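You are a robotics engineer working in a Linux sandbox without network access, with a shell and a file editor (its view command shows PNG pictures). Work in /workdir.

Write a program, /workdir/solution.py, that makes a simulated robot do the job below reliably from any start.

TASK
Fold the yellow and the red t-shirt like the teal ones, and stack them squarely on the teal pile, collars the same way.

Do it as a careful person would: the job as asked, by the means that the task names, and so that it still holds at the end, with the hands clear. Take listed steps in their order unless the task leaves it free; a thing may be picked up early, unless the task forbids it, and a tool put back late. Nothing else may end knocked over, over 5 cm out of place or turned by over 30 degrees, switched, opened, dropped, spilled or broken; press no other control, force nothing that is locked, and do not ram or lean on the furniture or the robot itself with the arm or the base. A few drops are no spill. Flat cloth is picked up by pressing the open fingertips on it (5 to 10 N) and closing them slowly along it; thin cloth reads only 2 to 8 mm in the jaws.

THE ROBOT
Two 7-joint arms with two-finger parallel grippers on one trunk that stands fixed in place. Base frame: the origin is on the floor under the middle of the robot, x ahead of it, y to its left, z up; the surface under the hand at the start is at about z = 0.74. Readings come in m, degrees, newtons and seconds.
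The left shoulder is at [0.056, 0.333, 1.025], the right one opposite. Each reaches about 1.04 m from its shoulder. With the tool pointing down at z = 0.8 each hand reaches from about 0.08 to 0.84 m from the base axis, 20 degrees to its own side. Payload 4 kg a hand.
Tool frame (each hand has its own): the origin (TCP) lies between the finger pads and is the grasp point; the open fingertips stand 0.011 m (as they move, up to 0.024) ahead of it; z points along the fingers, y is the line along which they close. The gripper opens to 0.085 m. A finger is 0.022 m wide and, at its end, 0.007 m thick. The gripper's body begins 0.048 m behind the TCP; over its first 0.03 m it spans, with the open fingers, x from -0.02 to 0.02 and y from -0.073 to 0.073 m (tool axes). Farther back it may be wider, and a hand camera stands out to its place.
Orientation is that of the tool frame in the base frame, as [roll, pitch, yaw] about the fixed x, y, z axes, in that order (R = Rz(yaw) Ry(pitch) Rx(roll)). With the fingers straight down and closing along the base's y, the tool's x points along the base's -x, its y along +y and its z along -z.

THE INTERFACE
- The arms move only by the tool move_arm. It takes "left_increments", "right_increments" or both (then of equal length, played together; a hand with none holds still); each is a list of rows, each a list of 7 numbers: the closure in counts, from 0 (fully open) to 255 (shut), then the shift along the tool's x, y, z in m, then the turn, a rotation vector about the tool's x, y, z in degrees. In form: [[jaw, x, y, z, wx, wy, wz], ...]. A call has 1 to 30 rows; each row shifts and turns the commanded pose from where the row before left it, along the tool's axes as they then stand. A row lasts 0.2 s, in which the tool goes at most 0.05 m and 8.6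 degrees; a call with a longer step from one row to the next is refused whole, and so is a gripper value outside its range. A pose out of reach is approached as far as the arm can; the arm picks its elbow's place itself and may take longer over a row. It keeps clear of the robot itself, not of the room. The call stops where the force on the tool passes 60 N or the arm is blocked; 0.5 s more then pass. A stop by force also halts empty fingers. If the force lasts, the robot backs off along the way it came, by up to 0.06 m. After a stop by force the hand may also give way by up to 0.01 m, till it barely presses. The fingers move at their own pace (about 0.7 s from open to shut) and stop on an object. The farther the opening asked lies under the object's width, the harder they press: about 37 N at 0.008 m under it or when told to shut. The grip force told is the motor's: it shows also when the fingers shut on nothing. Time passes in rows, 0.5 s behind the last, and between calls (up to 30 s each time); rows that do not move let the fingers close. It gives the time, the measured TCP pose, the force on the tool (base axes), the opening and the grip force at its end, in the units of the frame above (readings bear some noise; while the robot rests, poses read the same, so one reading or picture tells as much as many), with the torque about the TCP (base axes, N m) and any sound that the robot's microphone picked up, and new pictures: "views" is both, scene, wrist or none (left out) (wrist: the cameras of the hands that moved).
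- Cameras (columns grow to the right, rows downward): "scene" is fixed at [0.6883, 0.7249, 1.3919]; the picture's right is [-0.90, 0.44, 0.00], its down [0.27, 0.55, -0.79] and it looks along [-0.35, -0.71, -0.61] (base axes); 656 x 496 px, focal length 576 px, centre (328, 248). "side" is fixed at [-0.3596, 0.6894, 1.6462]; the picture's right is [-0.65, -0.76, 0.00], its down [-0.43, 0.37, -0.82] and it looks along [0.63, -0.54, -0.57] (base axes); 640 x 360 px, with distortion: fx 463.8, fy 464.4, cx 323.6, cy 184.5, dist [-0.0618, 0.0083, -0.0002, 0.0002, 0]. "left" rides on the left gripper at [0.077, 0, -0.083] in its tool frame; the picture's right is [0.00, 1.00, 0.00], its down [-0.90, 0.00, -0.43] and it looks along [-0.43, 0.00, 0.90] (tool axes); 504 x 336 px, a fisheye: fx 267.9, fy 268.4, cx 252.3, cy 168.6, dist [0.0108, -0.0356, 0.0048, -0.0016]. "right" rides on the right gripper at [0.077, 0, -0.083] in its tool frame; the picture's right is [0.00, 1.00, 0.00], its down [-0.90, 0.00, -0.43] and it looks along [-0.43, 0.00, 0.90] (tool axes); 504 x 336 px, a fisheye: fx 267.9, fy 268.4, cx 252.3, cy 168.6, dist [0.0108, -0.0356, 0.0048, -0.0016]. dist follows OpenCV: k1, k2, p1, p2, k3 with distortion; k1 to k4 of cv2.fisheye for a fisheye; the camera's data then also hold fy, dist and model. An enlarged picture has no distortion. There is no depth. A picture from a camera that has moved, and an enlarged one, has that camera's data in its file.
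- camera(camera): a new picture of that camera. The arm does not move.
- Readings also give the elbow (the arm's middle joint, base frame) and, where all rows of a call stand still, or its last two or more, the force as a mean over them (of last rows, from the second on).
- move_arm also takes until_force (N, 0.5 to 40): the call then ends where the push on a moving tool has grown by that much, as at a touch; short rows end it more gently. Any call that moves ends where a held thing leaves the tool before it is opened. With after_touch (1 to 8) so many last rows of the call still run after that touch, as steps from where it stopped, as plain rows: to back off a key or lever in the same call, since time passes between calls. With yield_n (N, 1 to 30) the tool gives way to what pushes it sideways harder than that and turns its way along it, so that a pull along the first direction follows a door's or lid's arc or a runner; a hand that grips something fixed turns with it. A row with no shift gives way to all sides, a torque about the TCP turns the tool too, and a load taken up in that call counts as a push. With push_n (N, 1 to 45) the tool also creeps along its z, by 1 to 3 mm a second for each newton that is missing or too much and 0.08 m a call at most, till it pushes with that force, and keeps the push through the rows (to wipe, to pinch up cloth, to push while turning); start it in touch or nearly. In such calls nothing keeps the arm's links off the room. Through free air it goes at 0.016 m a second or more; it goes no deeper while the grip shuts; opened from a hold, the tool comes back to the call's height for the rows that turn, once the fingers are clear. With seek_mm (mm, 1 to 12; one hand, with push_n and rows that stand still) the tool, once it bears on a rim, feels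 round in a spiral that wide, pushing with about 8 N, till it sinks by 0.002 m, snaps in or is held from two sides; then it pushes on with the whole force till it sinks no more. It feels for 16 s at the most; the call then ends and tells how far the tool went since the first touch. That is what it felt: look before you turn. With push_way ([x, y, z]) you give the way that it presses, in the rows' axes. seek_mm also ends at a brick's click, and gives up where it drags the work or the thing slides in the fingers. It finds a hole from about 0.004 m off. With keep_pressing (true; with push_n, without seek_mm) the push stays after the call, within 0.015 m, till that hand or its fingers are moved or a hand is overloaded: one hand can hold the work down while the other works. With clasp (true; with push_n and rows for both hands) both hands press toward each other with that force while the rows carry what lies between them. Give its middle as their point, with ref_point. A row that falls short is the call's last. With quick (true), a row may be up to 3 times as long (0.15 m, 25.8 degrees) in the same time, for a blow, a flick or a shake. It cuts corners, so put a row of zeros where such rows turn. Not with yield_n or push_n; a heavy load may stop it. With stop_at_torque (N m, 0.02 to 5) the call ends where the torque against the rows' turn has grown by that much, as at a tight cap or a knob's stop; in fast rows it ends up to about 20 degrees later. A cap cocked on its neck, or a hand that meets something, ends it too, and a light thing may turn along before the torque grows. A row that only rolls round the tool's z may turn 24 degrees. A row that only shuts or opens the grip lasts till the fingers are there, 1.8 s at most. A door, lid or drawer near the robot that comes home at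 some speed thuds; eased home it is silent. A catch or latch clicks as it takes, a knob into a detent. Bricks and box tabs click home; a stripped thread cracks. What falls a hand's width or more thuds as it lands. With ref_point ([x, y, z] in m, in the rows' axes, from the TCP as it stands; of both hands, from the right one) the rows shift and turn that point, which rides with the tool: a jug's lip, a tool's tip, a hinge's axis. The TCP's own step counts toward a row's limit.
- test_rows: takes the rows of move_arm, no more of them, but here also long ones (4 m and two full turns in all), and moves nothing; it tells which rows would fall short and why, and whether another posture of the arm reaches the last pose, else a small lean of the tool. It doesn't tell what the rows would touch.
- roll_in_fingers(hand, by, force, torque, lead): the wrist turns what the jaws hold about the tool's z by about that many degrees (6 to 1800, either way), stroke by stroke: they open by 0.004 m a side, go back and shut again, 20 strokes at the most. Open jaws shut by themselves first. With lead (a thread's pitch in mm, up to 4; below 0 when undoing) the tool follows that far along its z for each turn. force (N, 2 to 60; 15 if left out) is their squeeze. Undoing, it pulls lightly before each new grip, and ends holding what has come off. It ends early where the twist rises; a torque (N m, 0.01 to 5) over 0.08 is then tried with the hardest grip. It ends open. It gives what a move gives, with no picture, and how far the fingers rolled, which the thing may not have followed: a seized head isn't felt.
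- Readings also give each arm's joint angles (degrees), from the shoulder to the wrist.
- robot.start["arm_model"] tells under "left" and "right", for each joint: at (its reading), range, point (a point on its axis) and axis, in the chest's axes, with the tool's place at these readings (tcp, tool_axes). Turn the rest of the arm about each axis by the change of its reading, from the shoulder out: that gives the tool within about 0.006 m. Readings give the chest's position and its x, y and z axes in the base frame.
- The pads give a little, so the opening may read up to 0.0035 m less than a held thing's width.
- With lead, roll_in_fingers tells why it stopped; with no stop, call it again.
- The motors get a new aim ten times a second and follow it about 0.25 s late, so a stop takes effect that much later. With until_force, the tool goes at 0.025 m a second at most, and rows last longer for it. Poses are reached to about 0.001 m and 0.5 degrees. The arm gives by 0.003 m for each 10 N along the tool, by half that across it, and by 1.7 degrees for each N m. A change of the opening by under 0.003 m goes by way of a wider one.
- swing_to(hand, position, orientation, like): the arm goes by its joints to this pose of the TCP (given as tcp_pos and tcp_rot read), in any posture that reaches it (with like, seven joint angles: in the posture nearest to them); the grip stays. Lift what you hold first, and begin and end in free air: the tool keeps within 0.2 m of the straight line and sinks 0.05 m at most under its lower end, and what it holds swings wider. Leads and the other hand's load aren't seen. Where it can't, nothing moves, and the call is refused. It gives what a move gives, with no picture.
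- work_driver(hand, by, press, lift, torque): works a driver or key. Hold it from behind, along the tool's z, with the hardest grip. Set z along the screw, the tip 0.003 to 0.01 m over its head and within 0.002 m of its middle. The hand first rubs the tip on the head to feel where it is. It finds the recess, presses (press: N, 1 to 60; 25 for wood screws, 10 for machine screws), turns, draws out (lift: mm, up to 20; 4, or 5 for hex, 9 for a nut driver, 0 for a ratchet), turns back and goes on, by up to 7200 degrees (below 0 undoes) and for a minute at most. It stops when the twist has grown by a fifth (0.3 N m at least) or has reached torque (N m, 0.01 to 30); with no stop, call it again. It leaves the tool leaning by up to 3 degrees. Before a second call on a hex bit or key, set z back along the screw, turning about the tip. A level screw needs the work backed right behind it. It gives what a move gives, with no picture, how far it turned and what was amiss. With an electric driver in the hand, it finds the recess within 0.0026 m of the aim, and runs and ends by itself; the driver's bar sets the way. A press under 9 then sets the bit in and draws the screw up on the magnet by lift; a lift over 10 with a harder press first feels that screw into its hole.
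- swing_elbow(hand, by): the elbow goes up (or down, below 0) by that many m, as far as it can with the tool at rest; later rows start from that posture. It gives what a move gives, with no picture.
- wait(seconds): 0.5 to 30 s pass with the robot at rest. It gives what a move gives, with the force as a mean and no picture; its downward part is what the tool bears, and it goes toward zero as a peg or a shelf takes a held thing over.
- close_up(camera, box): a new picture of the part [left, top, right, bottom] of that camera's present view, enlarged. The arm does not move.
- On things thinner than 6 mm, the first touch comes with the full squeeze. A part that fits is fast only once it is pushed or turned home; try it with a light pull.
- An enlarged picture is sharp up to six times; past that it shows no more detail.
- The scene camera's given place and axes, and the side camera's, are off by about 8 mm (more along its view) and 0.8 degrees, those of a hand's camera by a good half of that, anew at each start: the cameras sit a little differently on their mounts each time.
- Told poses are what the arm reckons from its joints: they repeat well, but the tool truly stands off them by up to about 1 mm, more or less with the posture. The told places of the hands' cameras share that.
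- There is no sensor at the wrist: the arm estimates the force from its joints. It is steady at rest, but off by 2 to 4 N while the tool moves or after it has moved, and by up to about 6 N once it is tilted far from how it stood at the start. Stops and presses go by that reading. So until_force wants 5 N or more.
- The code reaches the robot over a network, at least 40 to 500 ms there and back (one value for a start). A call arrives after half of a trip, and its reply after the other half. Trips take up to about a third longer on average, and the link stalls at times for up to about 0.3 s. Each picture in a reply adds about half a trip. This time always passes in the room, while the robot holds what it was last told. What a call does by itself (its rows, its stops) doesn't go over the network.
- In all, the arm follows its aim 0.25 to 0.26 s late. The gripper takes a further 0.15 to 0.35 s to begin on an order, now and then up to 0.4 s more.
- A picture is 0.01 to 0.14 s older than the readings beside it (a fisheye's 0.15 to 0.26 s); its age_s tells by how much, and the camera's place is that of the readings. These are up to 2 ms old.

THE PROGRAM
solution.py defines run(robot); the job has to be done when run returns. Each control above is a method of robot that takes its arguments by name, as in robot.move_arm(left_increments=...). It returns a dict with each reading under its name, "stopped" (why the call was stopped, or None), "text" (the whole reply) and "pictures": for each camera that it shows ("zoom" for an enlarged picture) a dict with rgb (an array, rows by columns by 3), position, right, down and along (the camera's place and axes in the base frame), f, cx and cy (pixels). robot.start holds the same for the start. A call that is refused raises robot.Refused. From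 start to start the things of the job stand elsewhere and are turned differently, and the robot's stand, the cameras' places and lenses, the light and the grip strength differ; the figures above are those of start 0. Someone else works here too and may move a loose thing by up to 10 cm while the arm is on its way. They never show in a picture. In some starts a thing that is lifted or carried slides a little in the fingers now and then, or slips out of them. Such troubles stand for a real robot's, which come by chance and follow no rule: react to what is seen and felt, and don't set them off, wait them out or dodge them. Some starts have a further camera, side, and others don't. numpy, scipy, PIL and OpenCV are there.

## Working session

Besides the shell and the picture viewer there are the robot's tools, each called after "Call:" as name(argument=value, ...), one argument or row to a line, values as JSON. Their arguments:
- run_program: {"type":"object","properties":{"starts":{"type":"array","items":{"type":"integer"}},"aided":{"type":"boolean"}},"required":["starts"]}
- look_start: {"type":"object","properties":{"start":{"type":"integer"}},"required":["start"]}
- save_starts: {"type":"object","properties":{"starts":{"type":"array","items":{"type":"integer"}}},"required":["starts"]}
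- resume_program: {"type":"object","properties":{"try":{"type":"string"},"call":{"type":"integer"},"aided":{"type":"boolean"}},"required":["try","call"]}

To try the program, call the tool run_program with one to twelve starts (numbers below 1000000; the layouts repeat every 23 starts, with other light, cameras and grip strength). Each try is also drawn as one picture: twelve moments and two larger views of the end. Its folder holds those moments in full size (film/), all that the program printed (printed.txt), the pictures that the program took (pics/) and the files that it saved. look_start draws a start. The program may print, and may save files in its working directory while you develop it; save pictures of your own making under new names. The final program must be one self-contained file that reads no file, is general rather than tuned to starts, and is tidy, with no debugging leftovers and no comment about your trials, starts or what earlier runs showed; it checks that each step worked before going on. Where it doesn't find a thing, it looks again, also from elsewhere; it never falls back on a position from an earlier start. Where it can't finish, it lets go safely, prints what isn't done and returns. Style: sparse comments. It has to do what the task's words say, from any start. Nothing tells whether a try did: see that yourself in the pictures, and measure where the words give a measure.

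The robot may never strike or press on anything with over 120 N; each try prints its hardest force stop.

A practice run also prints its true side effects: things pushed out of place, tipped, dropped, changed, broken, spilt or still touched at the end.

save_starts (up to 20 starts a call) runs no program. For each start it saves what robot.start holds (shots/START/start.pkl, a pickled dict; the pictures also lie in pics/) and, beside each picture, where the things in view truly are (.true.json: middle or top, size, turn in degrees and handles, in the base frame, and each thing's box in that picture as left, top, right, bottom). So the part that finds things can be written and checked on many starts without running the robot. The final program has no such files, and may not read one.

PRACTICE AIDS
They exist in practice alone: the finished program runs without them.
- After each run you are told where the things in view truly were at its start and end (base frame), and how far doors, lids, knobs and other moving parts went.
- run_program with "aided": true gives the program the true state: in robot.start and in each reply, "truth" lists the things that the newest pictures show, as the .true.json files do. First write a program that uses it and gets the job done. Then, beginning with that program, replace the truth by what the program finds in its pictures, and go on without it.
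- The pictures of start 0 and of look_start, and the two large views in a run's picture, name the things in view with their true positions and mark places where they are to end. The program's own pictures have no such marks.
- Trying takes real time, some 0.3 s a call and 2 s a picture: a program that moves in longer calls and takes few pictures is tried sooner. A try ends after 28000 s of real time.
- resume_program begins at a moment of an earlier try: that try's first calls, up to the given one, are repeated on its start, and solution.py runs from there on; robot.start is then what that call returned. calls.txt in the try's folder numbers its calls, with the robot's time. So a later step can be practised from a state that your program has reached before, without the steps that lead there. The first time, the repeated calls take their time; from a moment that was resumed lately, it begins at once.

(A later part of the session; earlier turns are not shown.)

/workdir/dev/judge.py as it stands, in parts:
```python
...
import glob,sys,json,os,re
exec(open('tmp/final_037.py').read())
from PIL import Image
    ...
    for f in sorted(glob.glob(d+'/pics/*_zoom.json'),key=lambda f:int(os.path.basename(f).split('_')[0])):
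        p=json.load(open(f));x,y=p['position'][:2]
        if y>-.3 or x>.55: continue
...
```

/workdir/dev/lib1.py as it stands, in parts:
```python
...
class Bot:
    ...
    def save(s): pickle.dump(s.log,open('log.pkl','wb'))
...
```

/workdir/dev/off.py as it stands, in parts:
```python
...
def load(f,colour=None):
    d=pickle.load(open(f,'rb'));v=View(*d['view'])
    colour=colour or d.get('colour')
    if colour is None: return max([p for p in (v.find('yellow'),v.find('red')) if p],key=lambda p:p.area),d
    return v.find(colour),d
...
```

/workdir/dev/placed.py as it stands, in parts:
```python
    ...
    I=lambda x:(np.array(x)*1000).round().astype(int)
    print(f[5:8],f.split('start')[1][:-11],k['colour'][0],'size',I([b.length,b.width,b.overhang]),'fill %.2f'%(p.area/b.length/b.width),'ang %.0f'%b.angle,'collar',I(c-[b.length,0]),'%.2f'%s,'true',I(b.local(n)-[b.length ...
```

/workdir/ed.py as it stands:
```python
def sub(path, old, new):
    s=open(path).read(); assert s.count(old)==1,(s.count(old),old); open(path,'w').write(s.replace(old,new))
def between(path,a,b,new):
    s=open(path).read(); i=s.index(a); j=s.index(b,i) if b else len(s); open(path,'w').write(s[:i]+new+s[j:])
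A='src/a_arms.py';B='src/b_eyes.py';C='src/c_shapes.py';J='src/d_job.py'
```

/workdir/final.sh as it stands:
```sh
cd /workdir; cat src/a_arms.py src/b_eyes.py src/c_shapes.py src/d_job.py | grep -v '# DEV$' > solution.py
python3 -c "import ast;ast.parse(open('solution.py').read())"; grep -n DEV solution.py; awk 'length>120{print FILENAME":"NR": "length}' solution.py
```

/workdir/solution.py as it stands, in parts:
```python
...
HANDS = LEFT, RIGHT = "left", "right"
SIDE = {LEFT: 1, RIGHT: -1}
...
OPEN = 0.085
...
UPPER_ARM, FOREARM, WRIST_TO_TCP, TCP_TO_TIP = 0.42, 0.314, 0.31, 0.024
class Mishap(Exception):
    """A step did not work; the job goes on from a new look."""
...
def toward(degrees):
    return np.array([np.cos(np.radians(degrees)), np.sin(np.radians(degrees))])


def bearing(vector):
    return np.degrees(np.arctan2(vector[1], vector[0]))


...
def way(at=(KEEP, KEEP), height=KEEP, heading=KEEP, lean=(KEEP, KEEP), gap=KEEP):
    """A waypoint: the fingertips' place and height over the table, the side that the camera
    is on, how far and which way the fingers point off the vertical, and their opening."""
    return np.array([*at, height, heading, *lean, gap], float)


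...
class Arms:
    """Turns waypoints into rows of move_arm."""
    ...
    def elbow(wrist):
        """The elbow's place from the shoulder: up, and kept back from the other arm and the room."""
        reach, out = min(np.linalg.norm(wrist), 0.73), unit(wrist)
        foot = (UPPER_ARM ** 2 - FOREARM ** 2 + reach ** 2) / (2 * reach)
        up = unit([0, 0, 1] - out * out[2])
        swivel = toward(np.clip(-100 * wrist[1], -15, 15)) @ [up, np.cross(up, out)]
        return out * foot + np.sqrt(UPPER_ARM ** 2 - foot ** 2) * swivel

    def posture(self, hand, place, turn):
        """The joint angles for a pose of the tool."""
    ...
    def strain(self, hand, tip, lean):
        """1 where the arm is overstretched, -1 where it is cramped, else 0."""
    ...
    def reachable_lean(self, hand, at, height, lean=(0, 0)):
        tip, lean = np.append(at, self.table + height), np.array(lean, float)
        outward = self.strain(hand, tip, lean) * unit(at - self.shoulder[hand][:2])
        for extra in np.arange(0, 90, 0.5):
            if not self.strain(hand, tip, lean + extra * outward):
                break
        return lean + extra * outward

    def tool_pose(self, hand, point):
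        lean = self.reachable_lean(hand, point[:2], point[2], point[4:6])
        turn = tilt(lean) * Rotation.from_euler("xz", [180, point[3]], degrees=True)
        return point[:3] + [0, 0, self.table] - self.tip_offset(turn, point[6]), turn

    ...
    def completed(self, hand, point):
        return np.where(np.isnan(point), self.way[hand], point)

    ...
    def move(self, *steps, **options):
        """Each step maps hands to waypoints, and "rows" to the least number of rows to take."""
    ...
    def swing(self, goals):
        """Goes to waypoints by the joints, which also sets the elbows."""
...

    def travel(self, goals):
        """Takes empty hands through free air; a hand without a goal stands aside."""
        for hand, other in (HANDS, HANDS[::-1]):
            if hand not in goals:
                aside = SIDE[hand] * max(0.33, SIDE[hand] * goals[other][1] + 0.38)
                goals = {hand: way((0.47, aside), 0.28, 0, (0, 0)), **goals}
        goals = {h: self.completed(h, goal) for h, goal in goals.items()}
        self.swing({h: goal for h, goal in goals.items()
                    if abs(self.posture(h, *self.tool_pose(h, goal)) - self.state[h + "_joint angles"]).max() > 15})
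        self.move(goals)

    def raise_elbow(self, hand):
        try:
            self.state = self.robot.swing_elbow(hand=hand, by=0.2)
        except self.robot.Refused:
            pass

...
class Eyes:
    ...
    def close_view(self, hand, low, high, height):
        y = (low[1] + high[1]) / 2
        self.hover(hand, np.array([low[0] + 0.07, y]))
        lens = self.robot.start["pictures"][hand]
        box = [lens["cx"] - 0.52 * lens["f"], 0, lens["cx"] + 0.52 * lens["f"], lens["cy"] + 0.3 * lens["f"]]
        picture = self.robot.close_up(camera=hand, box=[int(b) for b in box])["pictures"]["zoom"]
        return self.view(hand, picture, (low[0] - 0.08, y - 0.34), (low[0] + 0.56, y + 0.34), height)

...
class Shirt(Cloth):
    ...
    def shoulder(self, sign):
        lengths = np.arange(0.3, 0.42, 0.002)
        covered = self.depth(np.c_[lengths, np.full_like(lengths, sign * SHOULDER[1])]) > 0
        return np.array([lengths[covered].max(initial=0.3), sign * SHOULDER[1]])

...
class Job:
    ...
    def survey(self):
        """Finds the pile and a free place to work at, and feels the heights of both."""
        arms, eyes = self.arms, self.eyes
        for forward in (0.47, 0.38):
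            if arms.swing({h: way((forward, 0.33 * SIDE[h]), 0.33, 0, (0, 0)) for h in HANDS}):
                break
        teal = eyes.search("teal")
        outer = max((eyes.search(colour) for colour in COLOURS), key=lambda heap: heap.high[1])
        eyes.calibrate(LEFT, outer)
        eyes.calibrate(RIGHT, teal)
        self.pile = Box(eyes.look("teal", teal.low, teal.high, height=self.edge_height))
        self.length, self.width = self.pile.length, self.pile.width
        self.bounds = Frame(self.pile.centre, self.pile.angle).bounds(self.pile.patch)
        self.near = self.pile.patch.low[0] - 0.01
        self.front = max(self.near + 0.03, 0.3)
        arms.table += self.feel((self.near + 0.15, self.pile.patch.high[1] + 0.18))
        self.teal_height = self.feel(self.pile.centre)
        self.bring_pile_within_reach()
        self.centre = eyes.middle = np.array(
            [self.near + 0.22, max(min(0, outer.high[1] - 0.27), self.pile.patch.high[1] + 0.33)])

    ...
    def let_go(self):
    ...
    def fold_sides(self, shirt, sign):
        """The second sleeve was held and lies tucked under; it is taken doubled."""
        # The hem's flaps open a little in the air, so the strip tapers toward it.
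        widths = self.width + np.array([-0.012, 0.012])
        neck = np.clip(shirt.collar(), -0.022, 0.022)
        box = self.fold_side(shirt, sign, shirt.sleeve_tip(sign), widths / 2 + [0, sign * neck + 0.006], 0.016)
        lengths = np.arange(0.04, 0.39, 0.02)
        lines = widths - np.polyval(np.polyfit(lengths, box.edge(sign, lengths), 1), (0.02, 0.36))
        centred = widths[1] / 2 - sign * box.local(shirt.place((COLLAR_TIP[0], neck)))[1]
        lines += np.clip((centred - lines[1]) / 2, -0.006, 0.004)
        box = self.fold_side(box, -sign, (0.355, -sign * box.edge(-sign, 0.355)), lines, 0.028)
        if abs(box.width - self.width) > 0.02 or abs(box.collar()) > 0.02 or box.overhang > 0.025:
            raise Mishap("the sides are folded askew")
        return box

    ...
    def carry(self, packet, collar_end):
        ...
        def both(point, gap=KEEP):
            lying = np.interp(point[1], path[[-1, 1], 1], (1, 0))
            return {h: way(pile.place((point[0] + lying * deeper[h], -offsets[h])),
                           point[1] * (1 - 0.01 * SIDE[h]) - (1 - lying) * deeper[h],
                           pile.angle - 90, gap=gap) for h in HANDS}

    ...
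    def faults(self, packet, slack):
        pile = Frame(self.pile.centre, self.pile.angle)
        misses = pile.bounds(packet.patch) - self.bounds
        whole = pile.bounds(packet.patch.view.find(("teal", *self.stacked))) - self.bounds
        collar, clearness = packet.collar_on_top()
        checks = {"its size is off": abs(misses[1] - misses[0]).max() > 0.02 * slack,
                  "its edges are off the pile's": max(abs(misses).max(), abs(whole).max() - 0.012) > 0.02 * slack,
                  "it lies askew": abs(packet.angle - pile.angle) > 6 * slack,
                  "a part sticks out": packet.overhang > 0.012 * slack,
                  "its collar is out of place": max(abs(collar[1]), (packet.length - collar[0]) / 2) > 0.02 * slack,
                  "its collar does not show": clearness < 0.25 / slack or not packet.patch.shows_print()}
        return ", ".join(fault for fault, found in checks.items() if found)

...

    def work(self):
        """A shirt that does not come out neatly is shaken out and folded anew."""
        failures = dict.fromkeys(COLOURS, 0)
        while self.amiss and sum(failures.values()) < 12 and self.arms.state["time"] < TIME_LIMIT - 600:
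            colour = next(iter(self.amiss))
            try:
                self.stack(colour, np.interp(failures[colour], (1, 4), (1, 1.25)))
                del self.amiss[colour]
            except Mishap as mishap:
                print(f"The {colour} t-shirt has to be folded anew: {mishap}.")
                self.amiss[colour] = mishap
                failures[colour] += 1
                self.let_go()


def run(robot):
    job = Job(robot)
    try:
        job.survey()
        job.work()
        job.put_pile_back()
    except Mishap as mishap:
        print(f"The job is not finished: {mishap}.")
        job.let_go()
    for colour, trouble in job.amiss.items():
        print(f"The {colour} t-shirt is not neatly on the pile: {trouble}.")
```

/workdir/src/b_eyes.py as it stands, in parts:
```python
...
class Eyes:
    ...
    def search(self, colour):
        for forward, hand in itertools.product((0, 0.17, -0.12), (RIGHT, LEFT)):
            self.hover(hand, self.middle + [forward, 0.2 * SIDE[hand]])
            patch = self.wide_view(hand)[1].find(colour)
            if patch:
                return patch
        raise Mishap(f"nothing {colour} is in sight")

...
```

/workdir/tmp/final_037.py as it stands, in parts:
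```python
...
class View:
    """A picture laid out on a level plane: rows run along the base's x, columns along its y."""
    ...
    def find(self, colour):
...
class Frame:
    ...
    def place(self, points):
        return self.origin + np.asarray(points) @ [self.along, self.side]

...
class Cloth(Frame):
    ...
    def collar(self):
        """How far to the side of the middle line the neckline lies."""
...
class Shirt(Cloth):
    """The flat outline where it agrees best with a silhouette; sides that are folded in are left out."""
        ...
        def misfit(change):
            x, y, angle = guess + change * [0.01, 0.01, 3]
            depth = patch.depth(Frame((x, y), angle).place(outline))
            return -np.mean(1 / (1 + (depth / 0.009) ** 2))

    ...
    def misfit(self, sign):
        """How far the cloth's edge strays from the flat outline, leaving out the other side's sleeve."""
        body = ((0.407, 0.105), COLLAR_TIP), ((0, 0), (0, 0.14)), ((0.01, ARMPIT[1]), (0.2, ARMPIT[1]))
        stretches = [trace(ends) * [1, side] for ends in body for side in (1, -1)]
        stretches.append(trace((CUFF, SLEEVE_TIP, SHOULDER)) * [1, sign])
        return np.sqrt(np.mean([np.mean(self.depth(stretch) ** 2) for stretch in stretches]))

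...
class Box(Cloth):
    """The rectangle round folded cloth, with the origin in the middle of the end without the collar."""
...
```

View /workdir/tmp/m.png

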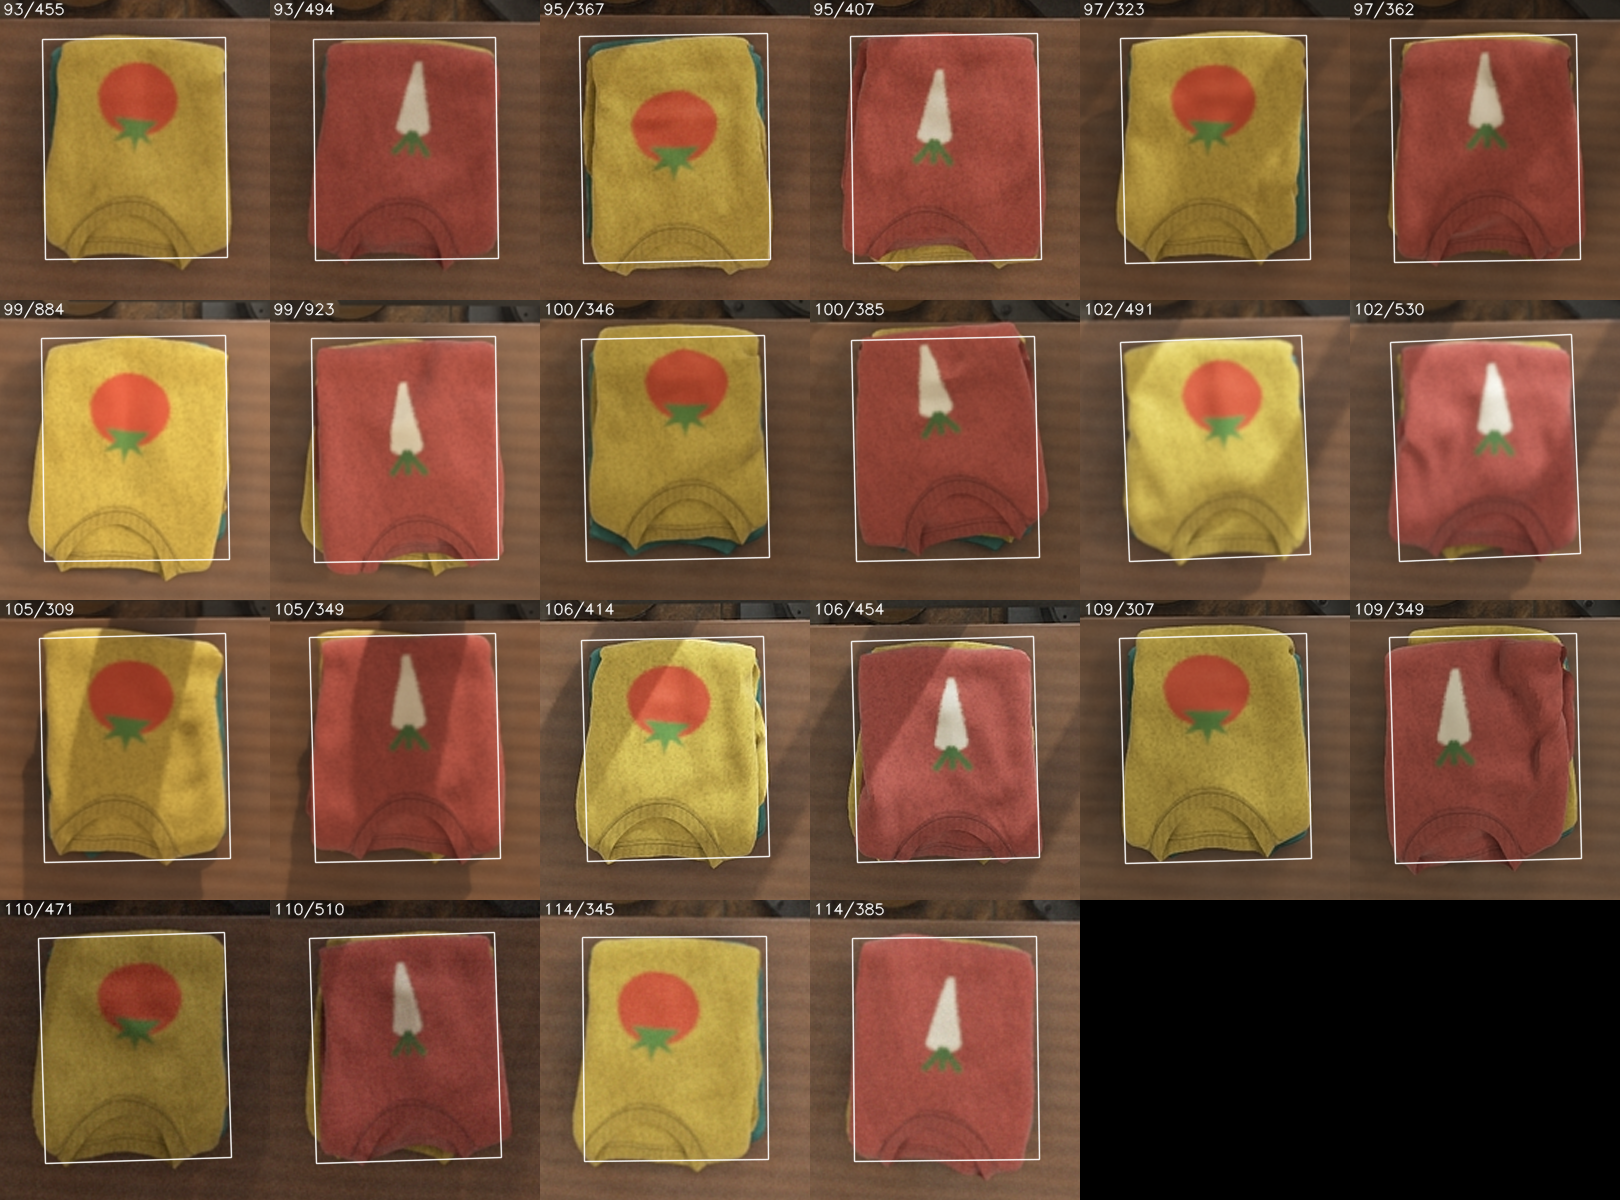

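```bash
cd /workdir && python3 dev/judge.py 037 99 102 110
```

```text
99 181 yellow size-teal [14, 9] edges [-3, 2, 11, 11] whole [-3, 2, 11, 11] over [6] turn 2.3 collar [-24, 12] 0.62
99 204 yellow size-teal [19, 10] edges [-8, 1, 10, 10] whole [-8, 1, 10, 10] over [6] turn 2.6 collar [-24, 10] 0.74
99 217 yellow size-teal [18, 10] edges [-8, 0, 10, 10] whole [-8, 0, 10, 10] over [6] turn 2.6 collar [-24, 10] 0.69
99 343 yellow size-teal [5, 19] edges [-5, -9, 0, 10] whole [-5, -9, 0, 10] over [5] turn -2.1 collar [-20, 2] 0.62
99 366 yellow size-teal [12, 19] edges [-10, -10, 3, 9] whole [-10, -10, 3, 9] over [5] turn -3.6 collar [-18, 2] 0.72
99 379 yellow size-teal [12, 20] edges [-10, -10, 2, 10] whole [-10, -10, 2, 10] over [4] turn -3.7 collar [-18, 4] 0.71
99 541 yellow size-teal [10, 16] edges [5, -14, 15, 2] whole [5, -14, 15, 2] over [8] turn -3.2 collar [-8, -8] 0.55
99 564 yellow size-teal [16, 17] edges [1, -15, 17, 3] whole [1, -15, 17, 3] over [6] turn -4.4 collar [-10, -10] 0.67
99 676 yellow size-teal [16, 17] edges [1, -15, 17, 2] whole [1, -15, 17, 2] over [6] turn -4.4 collar [-12, -10] 0.64
99 678 yellow size-teal [16, 17] edges [1, -15, 17, 2] whole [1, -15, 17, 2] over [6] turn -4.4 collar [-10, -10] 0.62
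99 694 red size-teal [-3, 8] edges [5, -12, 3, -4] whole [5, -12, 12, -2] over [6] turn -5.7 collar [-2, 0] 0.68
99 717 red size-teal [-1, 8] edges [4, -14, 2, -6] whole [3, -14, 13, -2] over [8] turn -6.2 collar [-6, 2] 0.75
99 729 red size-teal [-1, 9] edges [4, -13, 3, -4] whole [2, -13, 13, -2] over [8] turn -6.6 collar [-4, 2] 0.74
99 882 yellow size-teal [19, 16] edges [-2, -15, 18, 2] whole [-2, -15, 18, 2] over [7] turn -4.3 collar [-12, -10] 0.68
99 884 yellow size-teal [19, 16] edges [-1, -15, 18, 2] whole [-1, -15, 18, 2] over [6] turn -4.4 collar [-12, -10] 0.68
99 901 red size-teal [5, 4] edges [5, 3, 10, 7] whole [5, -12, 12, 7] over [2] turn 1.9 collar [6, 8] 0.58
99 923 red size-teal [8, 3] edges [4, 3, 12, 6] whole [2, -12, 12, 6] over [3] turn 1.9 collar [4, 6] 0.59
102 193 yellow size-teal [-5, 1] edges [7, 0, 2, 0] whole [3, 0, 2, 0] over [5] turn -0.8 collar [-8, 16] 0.64
102 216 yellow size-teal [2, 1] edges [1, 0, 4, 1] whole [1, 0, 4, 1] over [6] turn 0.4 collar [-12, 14] 0.71
102 329 yellow size-teal [2, 1] edges [2, -1, 5, 0] whole [2, -1, 5, 0] over [6] turn 0.4 collar [-12, 14] 0.69
102 331 yellow size-teal [3, 1] edges [2, -1, 4, 0] whole [2, -1, 4, 0] over [6] turn 0.2 collar [-12, 14] 0.71
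102 348 red size-teal [-10, -7] edges [12, 5, 2, -3] whole [3, 5, 2, -3] over [6] turn -0.0 collar [-4, 18] 0.71
102 371 red size-teal [-9, -6] edges [11, 3, 2, -3] whole [2, 3, 2, -3] over [5] turn -1.0 collar [-8, 20] 0.79
102 383 red size-teal [-9, -6] edges [10, 3, 2, -3] whole [2, 1, 2, -3] over [5] turn -1.1 collar [-8, 20] 0.75
102 489 yellow size-teal [4, 3] edges [2, -3, 5, 0] whole [2, -3, 5, 0] over [6] turn 0.0 collar [-12, 14] 0.71
102 491 yellow size-teal [3, 3] edges [1, -3, 4, 0] whole [1, -3, 4, 0] over [6] turn -0.0 collar [-12, 14] 0.72
102 507 red size-teal [-6, 7] edges [8, -8, 2, -1] whole [5, -8, 2, -1] over [7] turn -3.7 collar [0, 12] 0.46
102 530 red size-teal [-1, 8] edges [4, -9, 3, -1] whole [4, -9, 2, -1] over [6] turn -4.4 collar [-4, 12] 0.60
110 168 yellow size-teal [18, 22] edges [0, -7, 18, 14] whole [0, -7, 18, 14] over [12] turn 1.8 collar [-12, 4] 0.38
110 191 yellow size-teal [24, 19] edges [-4, -6, 20, 13] whole [-4, -6, 20, 13] over [12] turn 1.6 collar [-16, 2] 0.49
110 204 yellow size-teal [24, 19] edges [-4, -5, 20, 14] whole [-4, -5, 20, 14] over [11] turn 2.1 collar [-16, 2] 0.49
110 332 yellow size-teal [2, 14] edges [-2, -14, 0, 0] whole [-2, -14, 0, 0] over [9] turn -1.7 collar [-8, -4] 0.59
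110 355 yellow size-teal [11, 13] edges [-7, -12, 5, 1] whole [-7, -12, 5, 1] over [7] turn -3.0 collar [-12, -2] 0.63
110 469 yellow size-teal [11, 13] edges [-6, -12, 5, 1] whole [-6, -12, 5, 1] over [7] turn -2.9 collar [-12, -2] 0.60
110 471 yellow size-teal [11, 12] edges [-6, -12, 5, 1] whole [-6, -12, 5, 1] over [7] turn -3.0 collar [-12, -2] 0.59
110 487 red size-teal [-6, 5] edges [4, 4, -2, 9] whole [-4, -9, 1, 8] over [9] turn 2.5 collar [0, -8] 0.34
110 510 red size-teal [-2, 4] edges [2, 7, 0, 11] whole [-3, -8, 3, 10] over [8] turn 2.9 collar [-4, -6] 0.46
```

View /workdir/tmp/m.png

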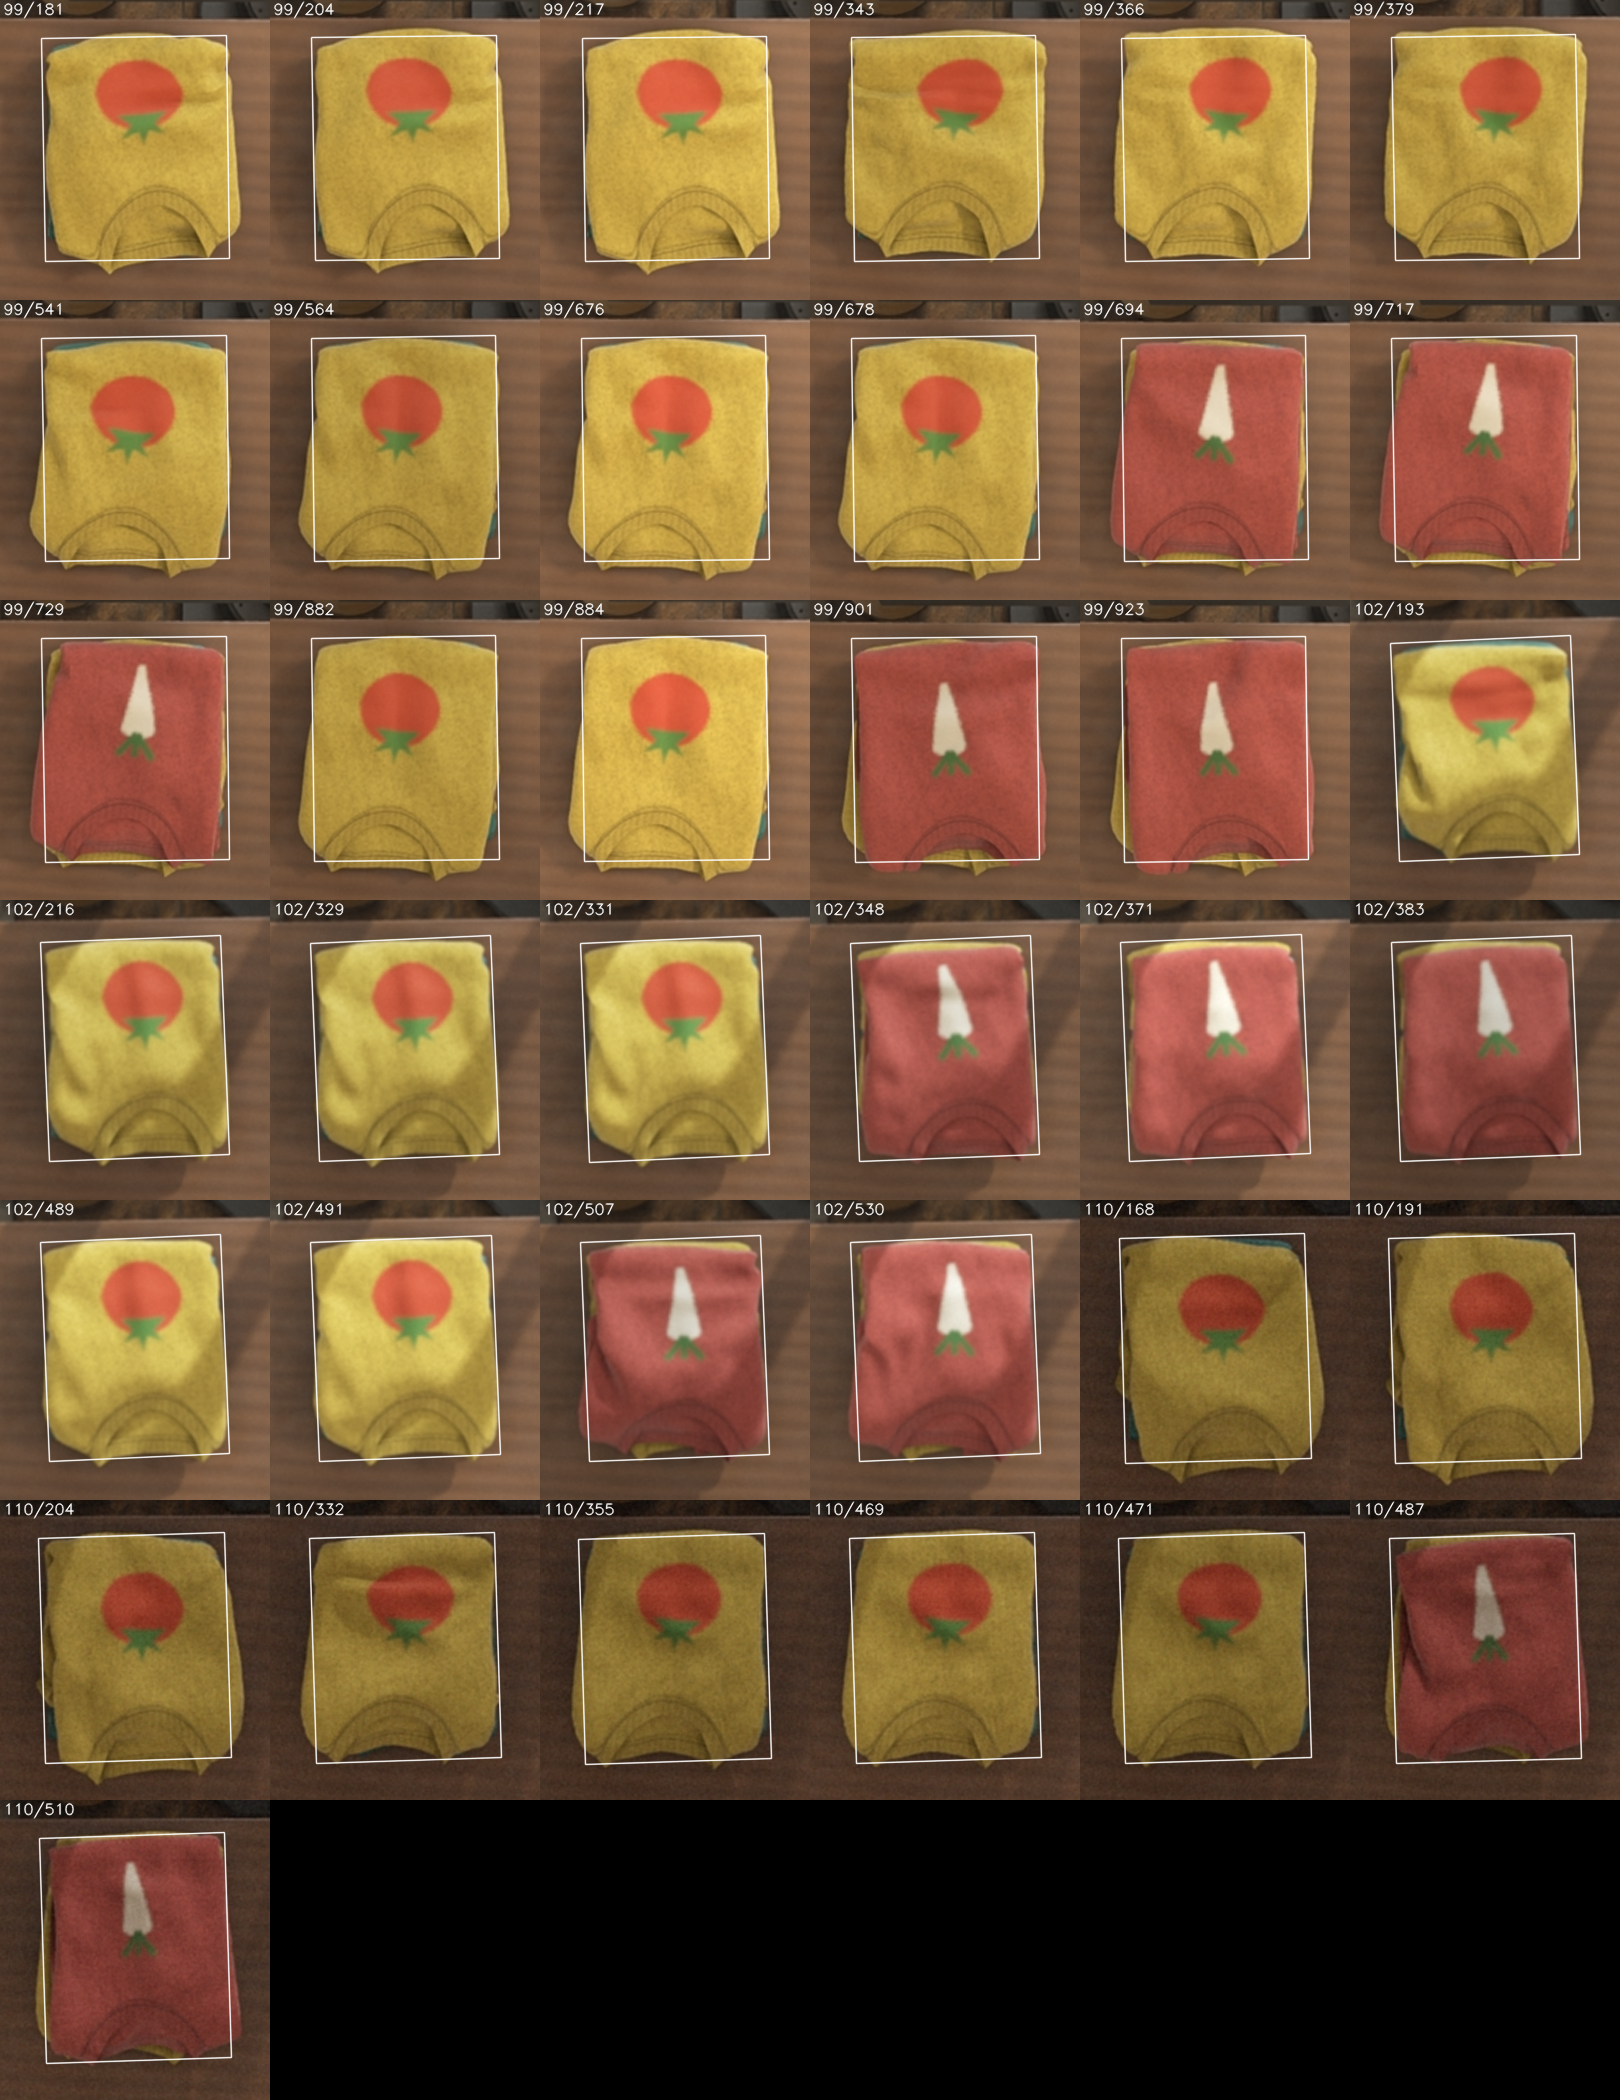

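```bash
cd /workdir && cat > dev/bias.py <<'E'
import glob,re,sys,numpy as np
np.set_printoptions(suppress=True,precision=1,linewidth=200)
R=[]
for f in sorted(sum([glob.glob(f'runs/{t}_start*/log.txt') for t in sys.argv[1:]],[])):
    cur=None
    for l in open(f):
        if l.startswith('misfit'): w=l.split();cur=dict(loop=float(w[3]),neck=float(w[-1]),f=[],e=[],p=0)
        elif cur is None: continue
        elif re.match(r'SHOW v\d+_fold',l): cur['f'].append((int(re.search(r'sign (\S+)',l)[1]),eval(re.search(r'lines_ (\[.*?\])',l)[1]),eval(re.search(r'frame (\[.*?\])',l)[1])))
        elif l.startswith('folded'): cur['e'].append((float(l.split()[5]),[eval(a) for a in re.findall(r'\[.*?\]',l)]))
        elif '_turned' in l: cur['t']=eval(re.search(r'size (\[.*?\])',l)[1])[3];cur['ang']=float(re.search(r'angle (\S+)',l)[1])
        elif '_carry' in l: cur['p']=1
        elif '_placed' in l and cur['p']:
            cur['p']+=1
            if cur['p']==3:
                s=cur['f'][0][0];c=eval(re.search(r'collar (\[.*?\])',l)[1])[1];fr=cur['f'][0][2]
                far=np.sign(-s*np.sin(np.radians(fr[2])))
                row=[s,far,np.sign(fr[2]),*1000*np.array([cur['loop'],cur['neck'],cur['f'][0][1][1]-cur['neck'],cur['e'][0][1][0][-1],cur['e'][1][1][0][-1],cur['e'][1][1][1][-1],s*cur['e'][1][0],s*cur['t'],-s*c,c+cur['t']]),float(re.search(r'turn (\S+)',l)[1])]
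                R.append(row);print(f[14:-8],np.array(row))
R=np.array(R);print('sign far cside loop neck line1 edge1 | tucked free | strip turned final(free+) final+turned turn');print(R.mean(0));print(R.std(0))
for k in (1,2):
  for v in (1,-1): print(k,v,(R[:,k]==v).sum(),R[R[:,k]==v].mean(0))
E
python3 dev/bias.py 031
```

```text
46 [  1.   -1.    1.  179.   -2.   96.   92.   94.   82.   12.   10.   -4.   14.    0.5]
46 [  1.   -1.    1.  190.  -16.   98.  101.   98.   85.    8.    6.    2.    4.   -1.6]
48 [  1.   -1.    1.  193.    4.   81.   97.   95.   83.    6.   16.    6.   10.   -1.8]
48 [ -1.    1.    1.  178.    8.   71.   90.   89.   90.   -0.  -18.  -14.    4.    0.7]
50 [  1.   -1.    1.  175.   -4.  101.   99.   76.   99.  -12.   -4.   -8.    4.    0.1]
50 [ -1.    1.    1.  184.   -2.   87.   82.  102.   80.   10.    8.   10.    2.   -4.3]
52 [  1.  -1.   1. 189. -18. 102. 106.  88.  90.   0.   4.  -6.  10.   1.]
52 [  1.   -1.    1.  211.   -6.  102.  101.   82.  101.  -12.  -10.   -8.   -2.   -3.9]
55 [  1.   -1.    1.  203.   -6.  103.   98.   87.   91.   -4.    0.  -16.   16.   -1.8]
55 [  1.   -1.    1.  188.    6.   99.   96.   80.   97.  -12.   -6.  -12.    6.   -1.6]
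57 [ -1.    1.    1.  171.  -20.  102.   94.   91.   90.    2.   -0.    6.    6.   -1.3]
57 [ -1.    1.    1.  201.   -0.   96.   91.   99.   84.    8.    4.    6.    2.    0.1]
58 [  1.   -1.    1.  178.  -24.  105.   91.   95.   89.    0.    4.    4.    0.    0.8]
58 [ -1.    1.    1.  172.  -22.  103.   89.   88.   87.   -6.  -10.   -8.    2.   -2.8]
61 [  1.   -1.    1.  172.  -20.  100.   98.   92.   95.    0.    2.   -4.    6.   -1.4]
61 [  1.   -1.    1.  180.   -2.  104.  100.   83.   90.    0.    2.   -4.    6.    0.3]
62 [ -1.   -1.   -1.  173.  -20.  100.   89.  100.   89.    4.   12.    8.   -4.   -0.9]
62 [ -1.    1.    1.  171.  -20.  100.   94.   85.   96.   -6.  -10.   -6.    4.   -2.3]
65 [ -1.    1.    1.  186.  -24.  104.   98.   83.   94.   -6.  -12.  -12.    0.    3.1]
65 [  1.   -1.    1.  212.  -14.  104.  101.   91.   93.   -2.    6.   -2.    8.    1.1]
66 [ -1.    1.    1.  180.  -22.  102.   97.  100.   86.   10.    4.   -2.   -6.    2.7]
66 [ -1.    1.    1.  188.    8.   98.   95.   90.   91.   -2.   -4.   -4.    0.   -1.3]
84 [  1.   -1.    1.  187.  -20.  104.  100.   91.   89.    0.    4.   -4.    8.   -2.4]
84 [ -1.    1.    1.  204.  -20.  100.  102.   82.  100.  -10.  -12.  -10.    2.    2.1]
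sign far cside loop neck line1 edge1 | tucked free | strip turned final(free+) final+turned turn
[  0.1  -0.2   0.9 186.  -10.7  98.4  95.9  90.   90.5  -0.5  -0.2  -3.4   4.2  -0.6]
[ 1.   1.   0.4 12.3 10.9  7.8  5.3  6.9  5.5  7.   8.4  7.1  5.1  1.9]
1 1 10 [ -1.    1.    1.  183.5 -11.4  96.3  93.2  90.9  89.8   0.   -5.   -3.4   1.6  -0.3]
1 -1 14 [  0.9  -1.    0.9 187.9 -10.1  99.9  97.8  89.4  90.9  -0.9   3.3  -3.4   6.1  -0.8]
2 1 23 [  0.1  -0.1   1.  186.6 -10.3  98.3  96.2  89.6  90.5  -0.7  -0.7  -3.9   4.6  -0.6]
2 -1 1 [ -1.   -1.   -1.  173.  -20.  100.   89.  100.   89.    4.   12.    8.   -4.   -0.9]
```

```bash
cd /workdir && cat > dev/before.py <<'E'
# shows the looks before a placement of the clean file; usage before.py TRY start:pic:colour ...
import glob,sys,json,os
exec(open('tmp/final_037.py').read())
from PIL import Image
rows=[]
for a in sys.argv[2:]:
    s,n,col=a.split(':');num=lambda f:int(os.path.basename(f).split('_')[0]);row=[]
    fs=[f for f in sorted(glob.glob(f'runs/{sys.argv[1]}_start{s}/pics/*_zoom.json'),key=num) if num(f)<int(n) and json.load(open(f))['position'][1]>-.3][-5:]
    for i,f in enumerate(fs):
        p=json.load(open(f));x,y=p['position'][:2];p['rgb']=np.array(Image.open(f[:-4]+'png').convert('RGB'))
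        v=View(p,(x-.17,y-.34),(x+.47,y+.34),.745);q=v.find(col)
        if i==0:
            b=Shirt(q);t=f"neck {b.collar():.3f} mis {b.misfit(1):.4f} {b.misfit(-1):.4f}"
        else:
            b=Box(q,b.angle if i!=3 else 180-20*np.sign(b.along[1]));t=f"col {b.collar():.3f} w {b.width:.3f}"
        print(s,num(f),t,'ang %.0f'%b.angle)
        im=v.rgb.copy();px=lambda p:tuple(int(round(a)) for a in ((p-v.low)/v.pixel)[::-1])
        cv2.line(im,px(b.place((0,b.collar()))),px(b.place((.45,b.collar()))),(255,255,255))
        u,r=px(q.centre);im=np.pad(im,((250,250),(250,250),(0,0)))[r:r+500,u:u+500];im=cv2.resize(im,(330,330),interpolation=cv2.INTER_AREA)
        cv2.putText(im,f"{s}/{num(f)} "+t,(3,14),0,.45,(255,255,255),1,cv2.LINE_AA);row.append(im)
    rows.append(np.hstack(row))
Image.fromarray(np.vstack(rows)).save('tmp/m.png')
E
python3 dev/before.py 037 105:175:yellow 114:215:yellow 109:349:red 102:371:red 95:407:red; python3 dev/judge.py 037 105 114 | cut -c1-20 | xargs; 
```

```text
105 117 neck 0.024 mis 0.0096 0.0062 ang 86
105 129 col -0.038 w 0.251 ang 91
105 141 col 0.012 w 0.173 ang 88
105 151 col 0.014 w 0.172 ang 160
105 167 col -0.010 w 0.177 ang 163
114 132 neck 0.012 mis 0.0102 0.0045 ang 86
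114 144 col -0.038 w 0.255 ang 89
114 156 col 0.016 w 0.172 ang 86
114 166 col 0.018 w 0.172 ang 160
114 182 col 0.002 w 0.178 ang 160
109 263 neck -0.002 mis 0.0158 0.0057 ang 89
109 274 col -0.036 w 0.261 ang 89
109 285 col 0.018 w 0.176 ang 88
109 294 col 0.006 w 0.176 ang 160
109 311 col -0.004 w 0.182 ang 161
102 287 neck -0.004 mis 0.0064 0.0118 ang 100
102 298 col 0.040 w 0.247 ang 98
102 309 col -0.012 w 0.159 ang 102
102 318 col -0.010 w 0.160 ang 161
102 335 col 0.016 w 0.165 ang 160
95 321 neck -0.002 mis 0.0062 0.0090 ang 99
95 334 col -0.040 w 0.254 ang 94
95 345 col 0.008 w 0.180 ang 97
95 354 col 0.012 w 0.180 ang 159
95 371 col 0.008 w 0.185 ang 157
105 181 yellow size- 105 204 yellow size- 105 307 yellow size- 105 309 yellow size- 105 326 red size-tea 105 349 red size-tea 114 195 yellow size- 114 217 yellow size- 114 343 yellow size- 114 345 yellow size- 114 362 red size-tea 114 385 red size-tea
```

```bash
cd /workdir && python3 - <<'E'
from ed import *
sub(A,'''        swivel = toward(np.clip(-100 * wrist[1], -15, 15)) @ [up, np.cross(up, out)]
        return out * foot + np.sqrt(UPPER_ARM ** 2 - foot ** 2) * swivel
''','''        rise = np.sqrt(UPPER_ARM ** 2 - foot ** 2)
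        # An upright upper arm must not be swivelled, or its first joint swings far round.
        most = min(15, abs(np.degrees(np.arccos(out[2]) - np.arctan2(rise, foot))))
        return out * foot + rise * toward(np.clip(-100 * wrist[1], -most, most)) @ [up, np.cross(up, out)]
''')
between(A,'    def travel(self, goals):','    def raise_elbow','''    def stand_ready(self):
        for forward in (0.47, 0.38):
            if self.swing({h: way((forward, 0.33 * SIDE[h]), 0.33, 0, (0, 0)) for h in HANDS}):
                return

    def travel(self, goals):
        """Takes empty hands through free air; a hand without a goal stands aside."""
        for hand, other in (HANDS, HANDS[::-1]):
            if hand not in goals:
                aside = SIDE[hand] * max(0.33, SIDE[hand] * goals[other][1] + 0.38)
                goals = {hand: way((0.47, aside), 0.28, 0, (0, 0)), **goals}
        goals = {h: self.completed(h, goal) for h, goal in goals.items()}
        postures = {h: self.posture(h, *self.tool_pose(h, goal)) for h, goal in goals.items()}
        self.swing({h: goals[h] for h in goals if abs(postures[h] - self.state[h + "_joint angles"]).max() > 15})
        try:
            self.move(goals)
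        except Mishap:
            self.stand_ready()
            self.swing(goals)
            self.move(goals)

''')
sub(J,'''        for forward in (0.47, 0.38):
            if arms.swing({h: way((forward, 0.33 * SIDE[h]), 0.33, 0, (0, 0)) for h in HANDS}):
                break
''','''        arms.stand_ready()
''')
sub(J,'widths = self.width + np.array([-0.012, 0.012])','widths = self.width + np.array([-0.012, 0.008])')
sub(J,'[0, sign * neck + 0.006]','[0, sign * neck + 0.002]')
sub(J,'centred = widths[1] / 2 - sign *','centred = widths[1] / 2 + 0.004 - sign *')
sub(J,'or abs(box.collar()) > 0.02 or','or abs(sign * box.collar() - 0.004) > 0.017 or')
sub(J,'(packet.length - collar[0]) / 2) > 0.02 * slack','(packet.length - collar[0]) / 2) > 0.017 * slack')
sub(J,'(1 - 0.01 * SIDE[h])','(1 - 0.007 * SIDE[h])')
E
sh final.sh
cat > /tmp/scan.py <<'E'
import sys,pickle
exec(open(sys.argv[1]).read())
class R: start=pickle.load(open('shots/7/start.pkl','rb'))
a=Arms(R);n=bad=w=0;ex=[];Q=[]
for x in np.arange(.24,.62,.02):
  for y in np.arange(-.75,.15,.03):
    for hd,ht in ((0,.48),(-90,.42),(90,.42)):
        if hd and x<.32: continue
        over=np.array([x,y]);h=hd+bearing(over-a.shoulder[RIGHT][:2])*(hd!=0)
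        q=a.posture(RIGHT,*a.tool_pose(RIGHT,way(over-.03*toward(h),ht,h,26*toward(h),OPEN)));n+=1;Q.append(q)
        if q[3]<0 or q[5]<0 or abs(q[6])>165 or abs(q[0])>150: bad+=1;ex.append((round(x,2),round(y,2),hd,q.round().tolist()))
print(n,bad,np.min(Q,0).round(),np.max(Q,0).round());print(*ex[::max(1,len(ex)//4)],sep='\n')
E
python3 /tmp/scan.py tmp/final_037.py; python3 /tmp/scan.py solution.py; python3 -c "
import pickle;print(pickle.load(open('/workdir/shots/7/start.pkl','rb'))['arm_model']['right']['range'])"; grep -h "^elbow" runs/031_start*/log.txt | sort -k2,2 -g | head -30 | xargs
```

```text
1519 38 [-179.  -25.  -90.  -89.  -45. -107. -156.] [157.  50.  90. 165.  45. 155. 158.]
(np.float64(0.24), np.float64(-0.63), 0, [-173.0, -8.0, -72.0, 79.0, -35.0, 106.0, 93.0])
(np.float64(0.26), np.float64(-0.03), 0, [1.0, 8.0, 84.0, -77.0, 35.0, -104.0, 91.0])
(np.float64(0.32), np.float64(-0.42), -90, [-75.0, 5.0, 84.0, -88.0, 27.0, -106.0, 54.0])
(np.float64(0.36), np.float64(-0.06), 0, [-21.0, 8.0, 81.0, -78.0, 33.0, -96.0, 108.0])
(np.float64(0.5), np.float64(-0.18), 0, [-50.0, 8.0, 87.0, -77.0, 25.0, -83.0, 140.0])
1519 5 [-179.  -25.  -37.   12.  -45.   77. -156.] [162.  50.  37. 165.  45. 155. 158.]
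(np.float64(0.24), np.float64(-0.51), 0, [-179.0, -5.0, 11.0, 161.0, -37.0, 128.0, -156.0])
(np.float64(0.24), np.float64(-0.18), 0, [162.0, -1.0, -32.0, 161.0, 27.0, 127.0, 154.0])
(np.float64(0.24), np.float64(-0.15), 0, [-178.0, -7.0, -5.0, 161.0, 41.0, 128.0, 158.0])
(np.float64(0.26), np.float64(-0.48), 0, [153.0, 2.0, -20.0, 165.0, -27.0, 122.0, -155.0])
(np.float64(0.26), np.float64(-0.21), 0, [-161.0, 7.0, 10.0, 165.0, 21.0, 119.0, 156.0])
[[-175.0, 175.0], [-126.0, 126.0], [-175.0, 175.0], [2.0, 145.0], [-175.0, 175.0], [-117.0, 117.0], [-175.0, 175.0]]
elbow -0.627 call 39 elbow -0.623 call 39 elbow -0.595 call 38 elbow -0.592 call 37 elbow -0.591 call 37 elbow -0.565 call 39 elbow -0.525 call 151 elbow -0.523 call 19 elbow -0.522 call 18 elbow -0.521 call 35 elbow -0.516 call 18 elbow -0.511 call 38 elbow -0.508 call 37 elbow -0.489 call 148 elbow -0.474 call 151 elbow -0.473 call 143 elbow -0.473 call 163 elbow -0.469 call 177 elbow -0.465 call 140 elbow -0.461 call 18 elbow -0.453 call 164
```

```bash
cd /workdir && python3 - <<'E'
from ed import *
sub(A,'''            if not self.strain(hand, tip, lean + extra * outward):
                break
        return lean + extra * outward
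''','''            if not self.strain(hand, tip, lean + extra * outward):
                return lean + extra * outward
        raise Mishap("the place is out of reach")
''')
sub(B,'np.array([low[0] + 0.07, y])','np.array([max(low[0] + 0.07, 0.295), y])')
sub(J,'''    def work(self):
''','''    def prepare(self):
        try:
            self.survey()
        except Mishap as mishap:
            print(f"Looking round anew: {mishap}.")
            self.let_go()
            self.survey()

    def work(self):
''')
sub(J,'        job.survey()\n','        job.prepare()\n')
E
sh final.sh; sed -i 's/np.arange(.24,.62,.02)/np.r_[np.arange(.295,.36,.005),np.arange(.36,.9,.04)]/; s/np.arange(-.75,.15,.03)/np.arange(-.76,.25,.02)/; s/^        q=a.posture(\(.*\));n+=1;Q.append(q)/        try: q=a.posture(\1);n+=1;Q.append(q)\n        except Mishap: U.append((np.hypot(x-.056,y+.333),hd));continue/; s/ex=\[\];/ex=[];U=[];/' /tmp/scan.py; echo "print(len(U),sorted(U)[:3],sorted(u for u in U if u[1]==0)[:2])" >> /tmp/scan.py; python3 /tmp/scan.py solution.py;  timeout 100 python3 dev/mock.py
```

```text
3621 0 [-106.  -25.  -37.   12.  -53.   33. -127.] [106.  67.  37.  95.  70. 109. 124.]

0 [] []

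calls 130
```

```bash
cd /workdir && cp solution.py tmp/final_039.py
```

```text
(no output)
```

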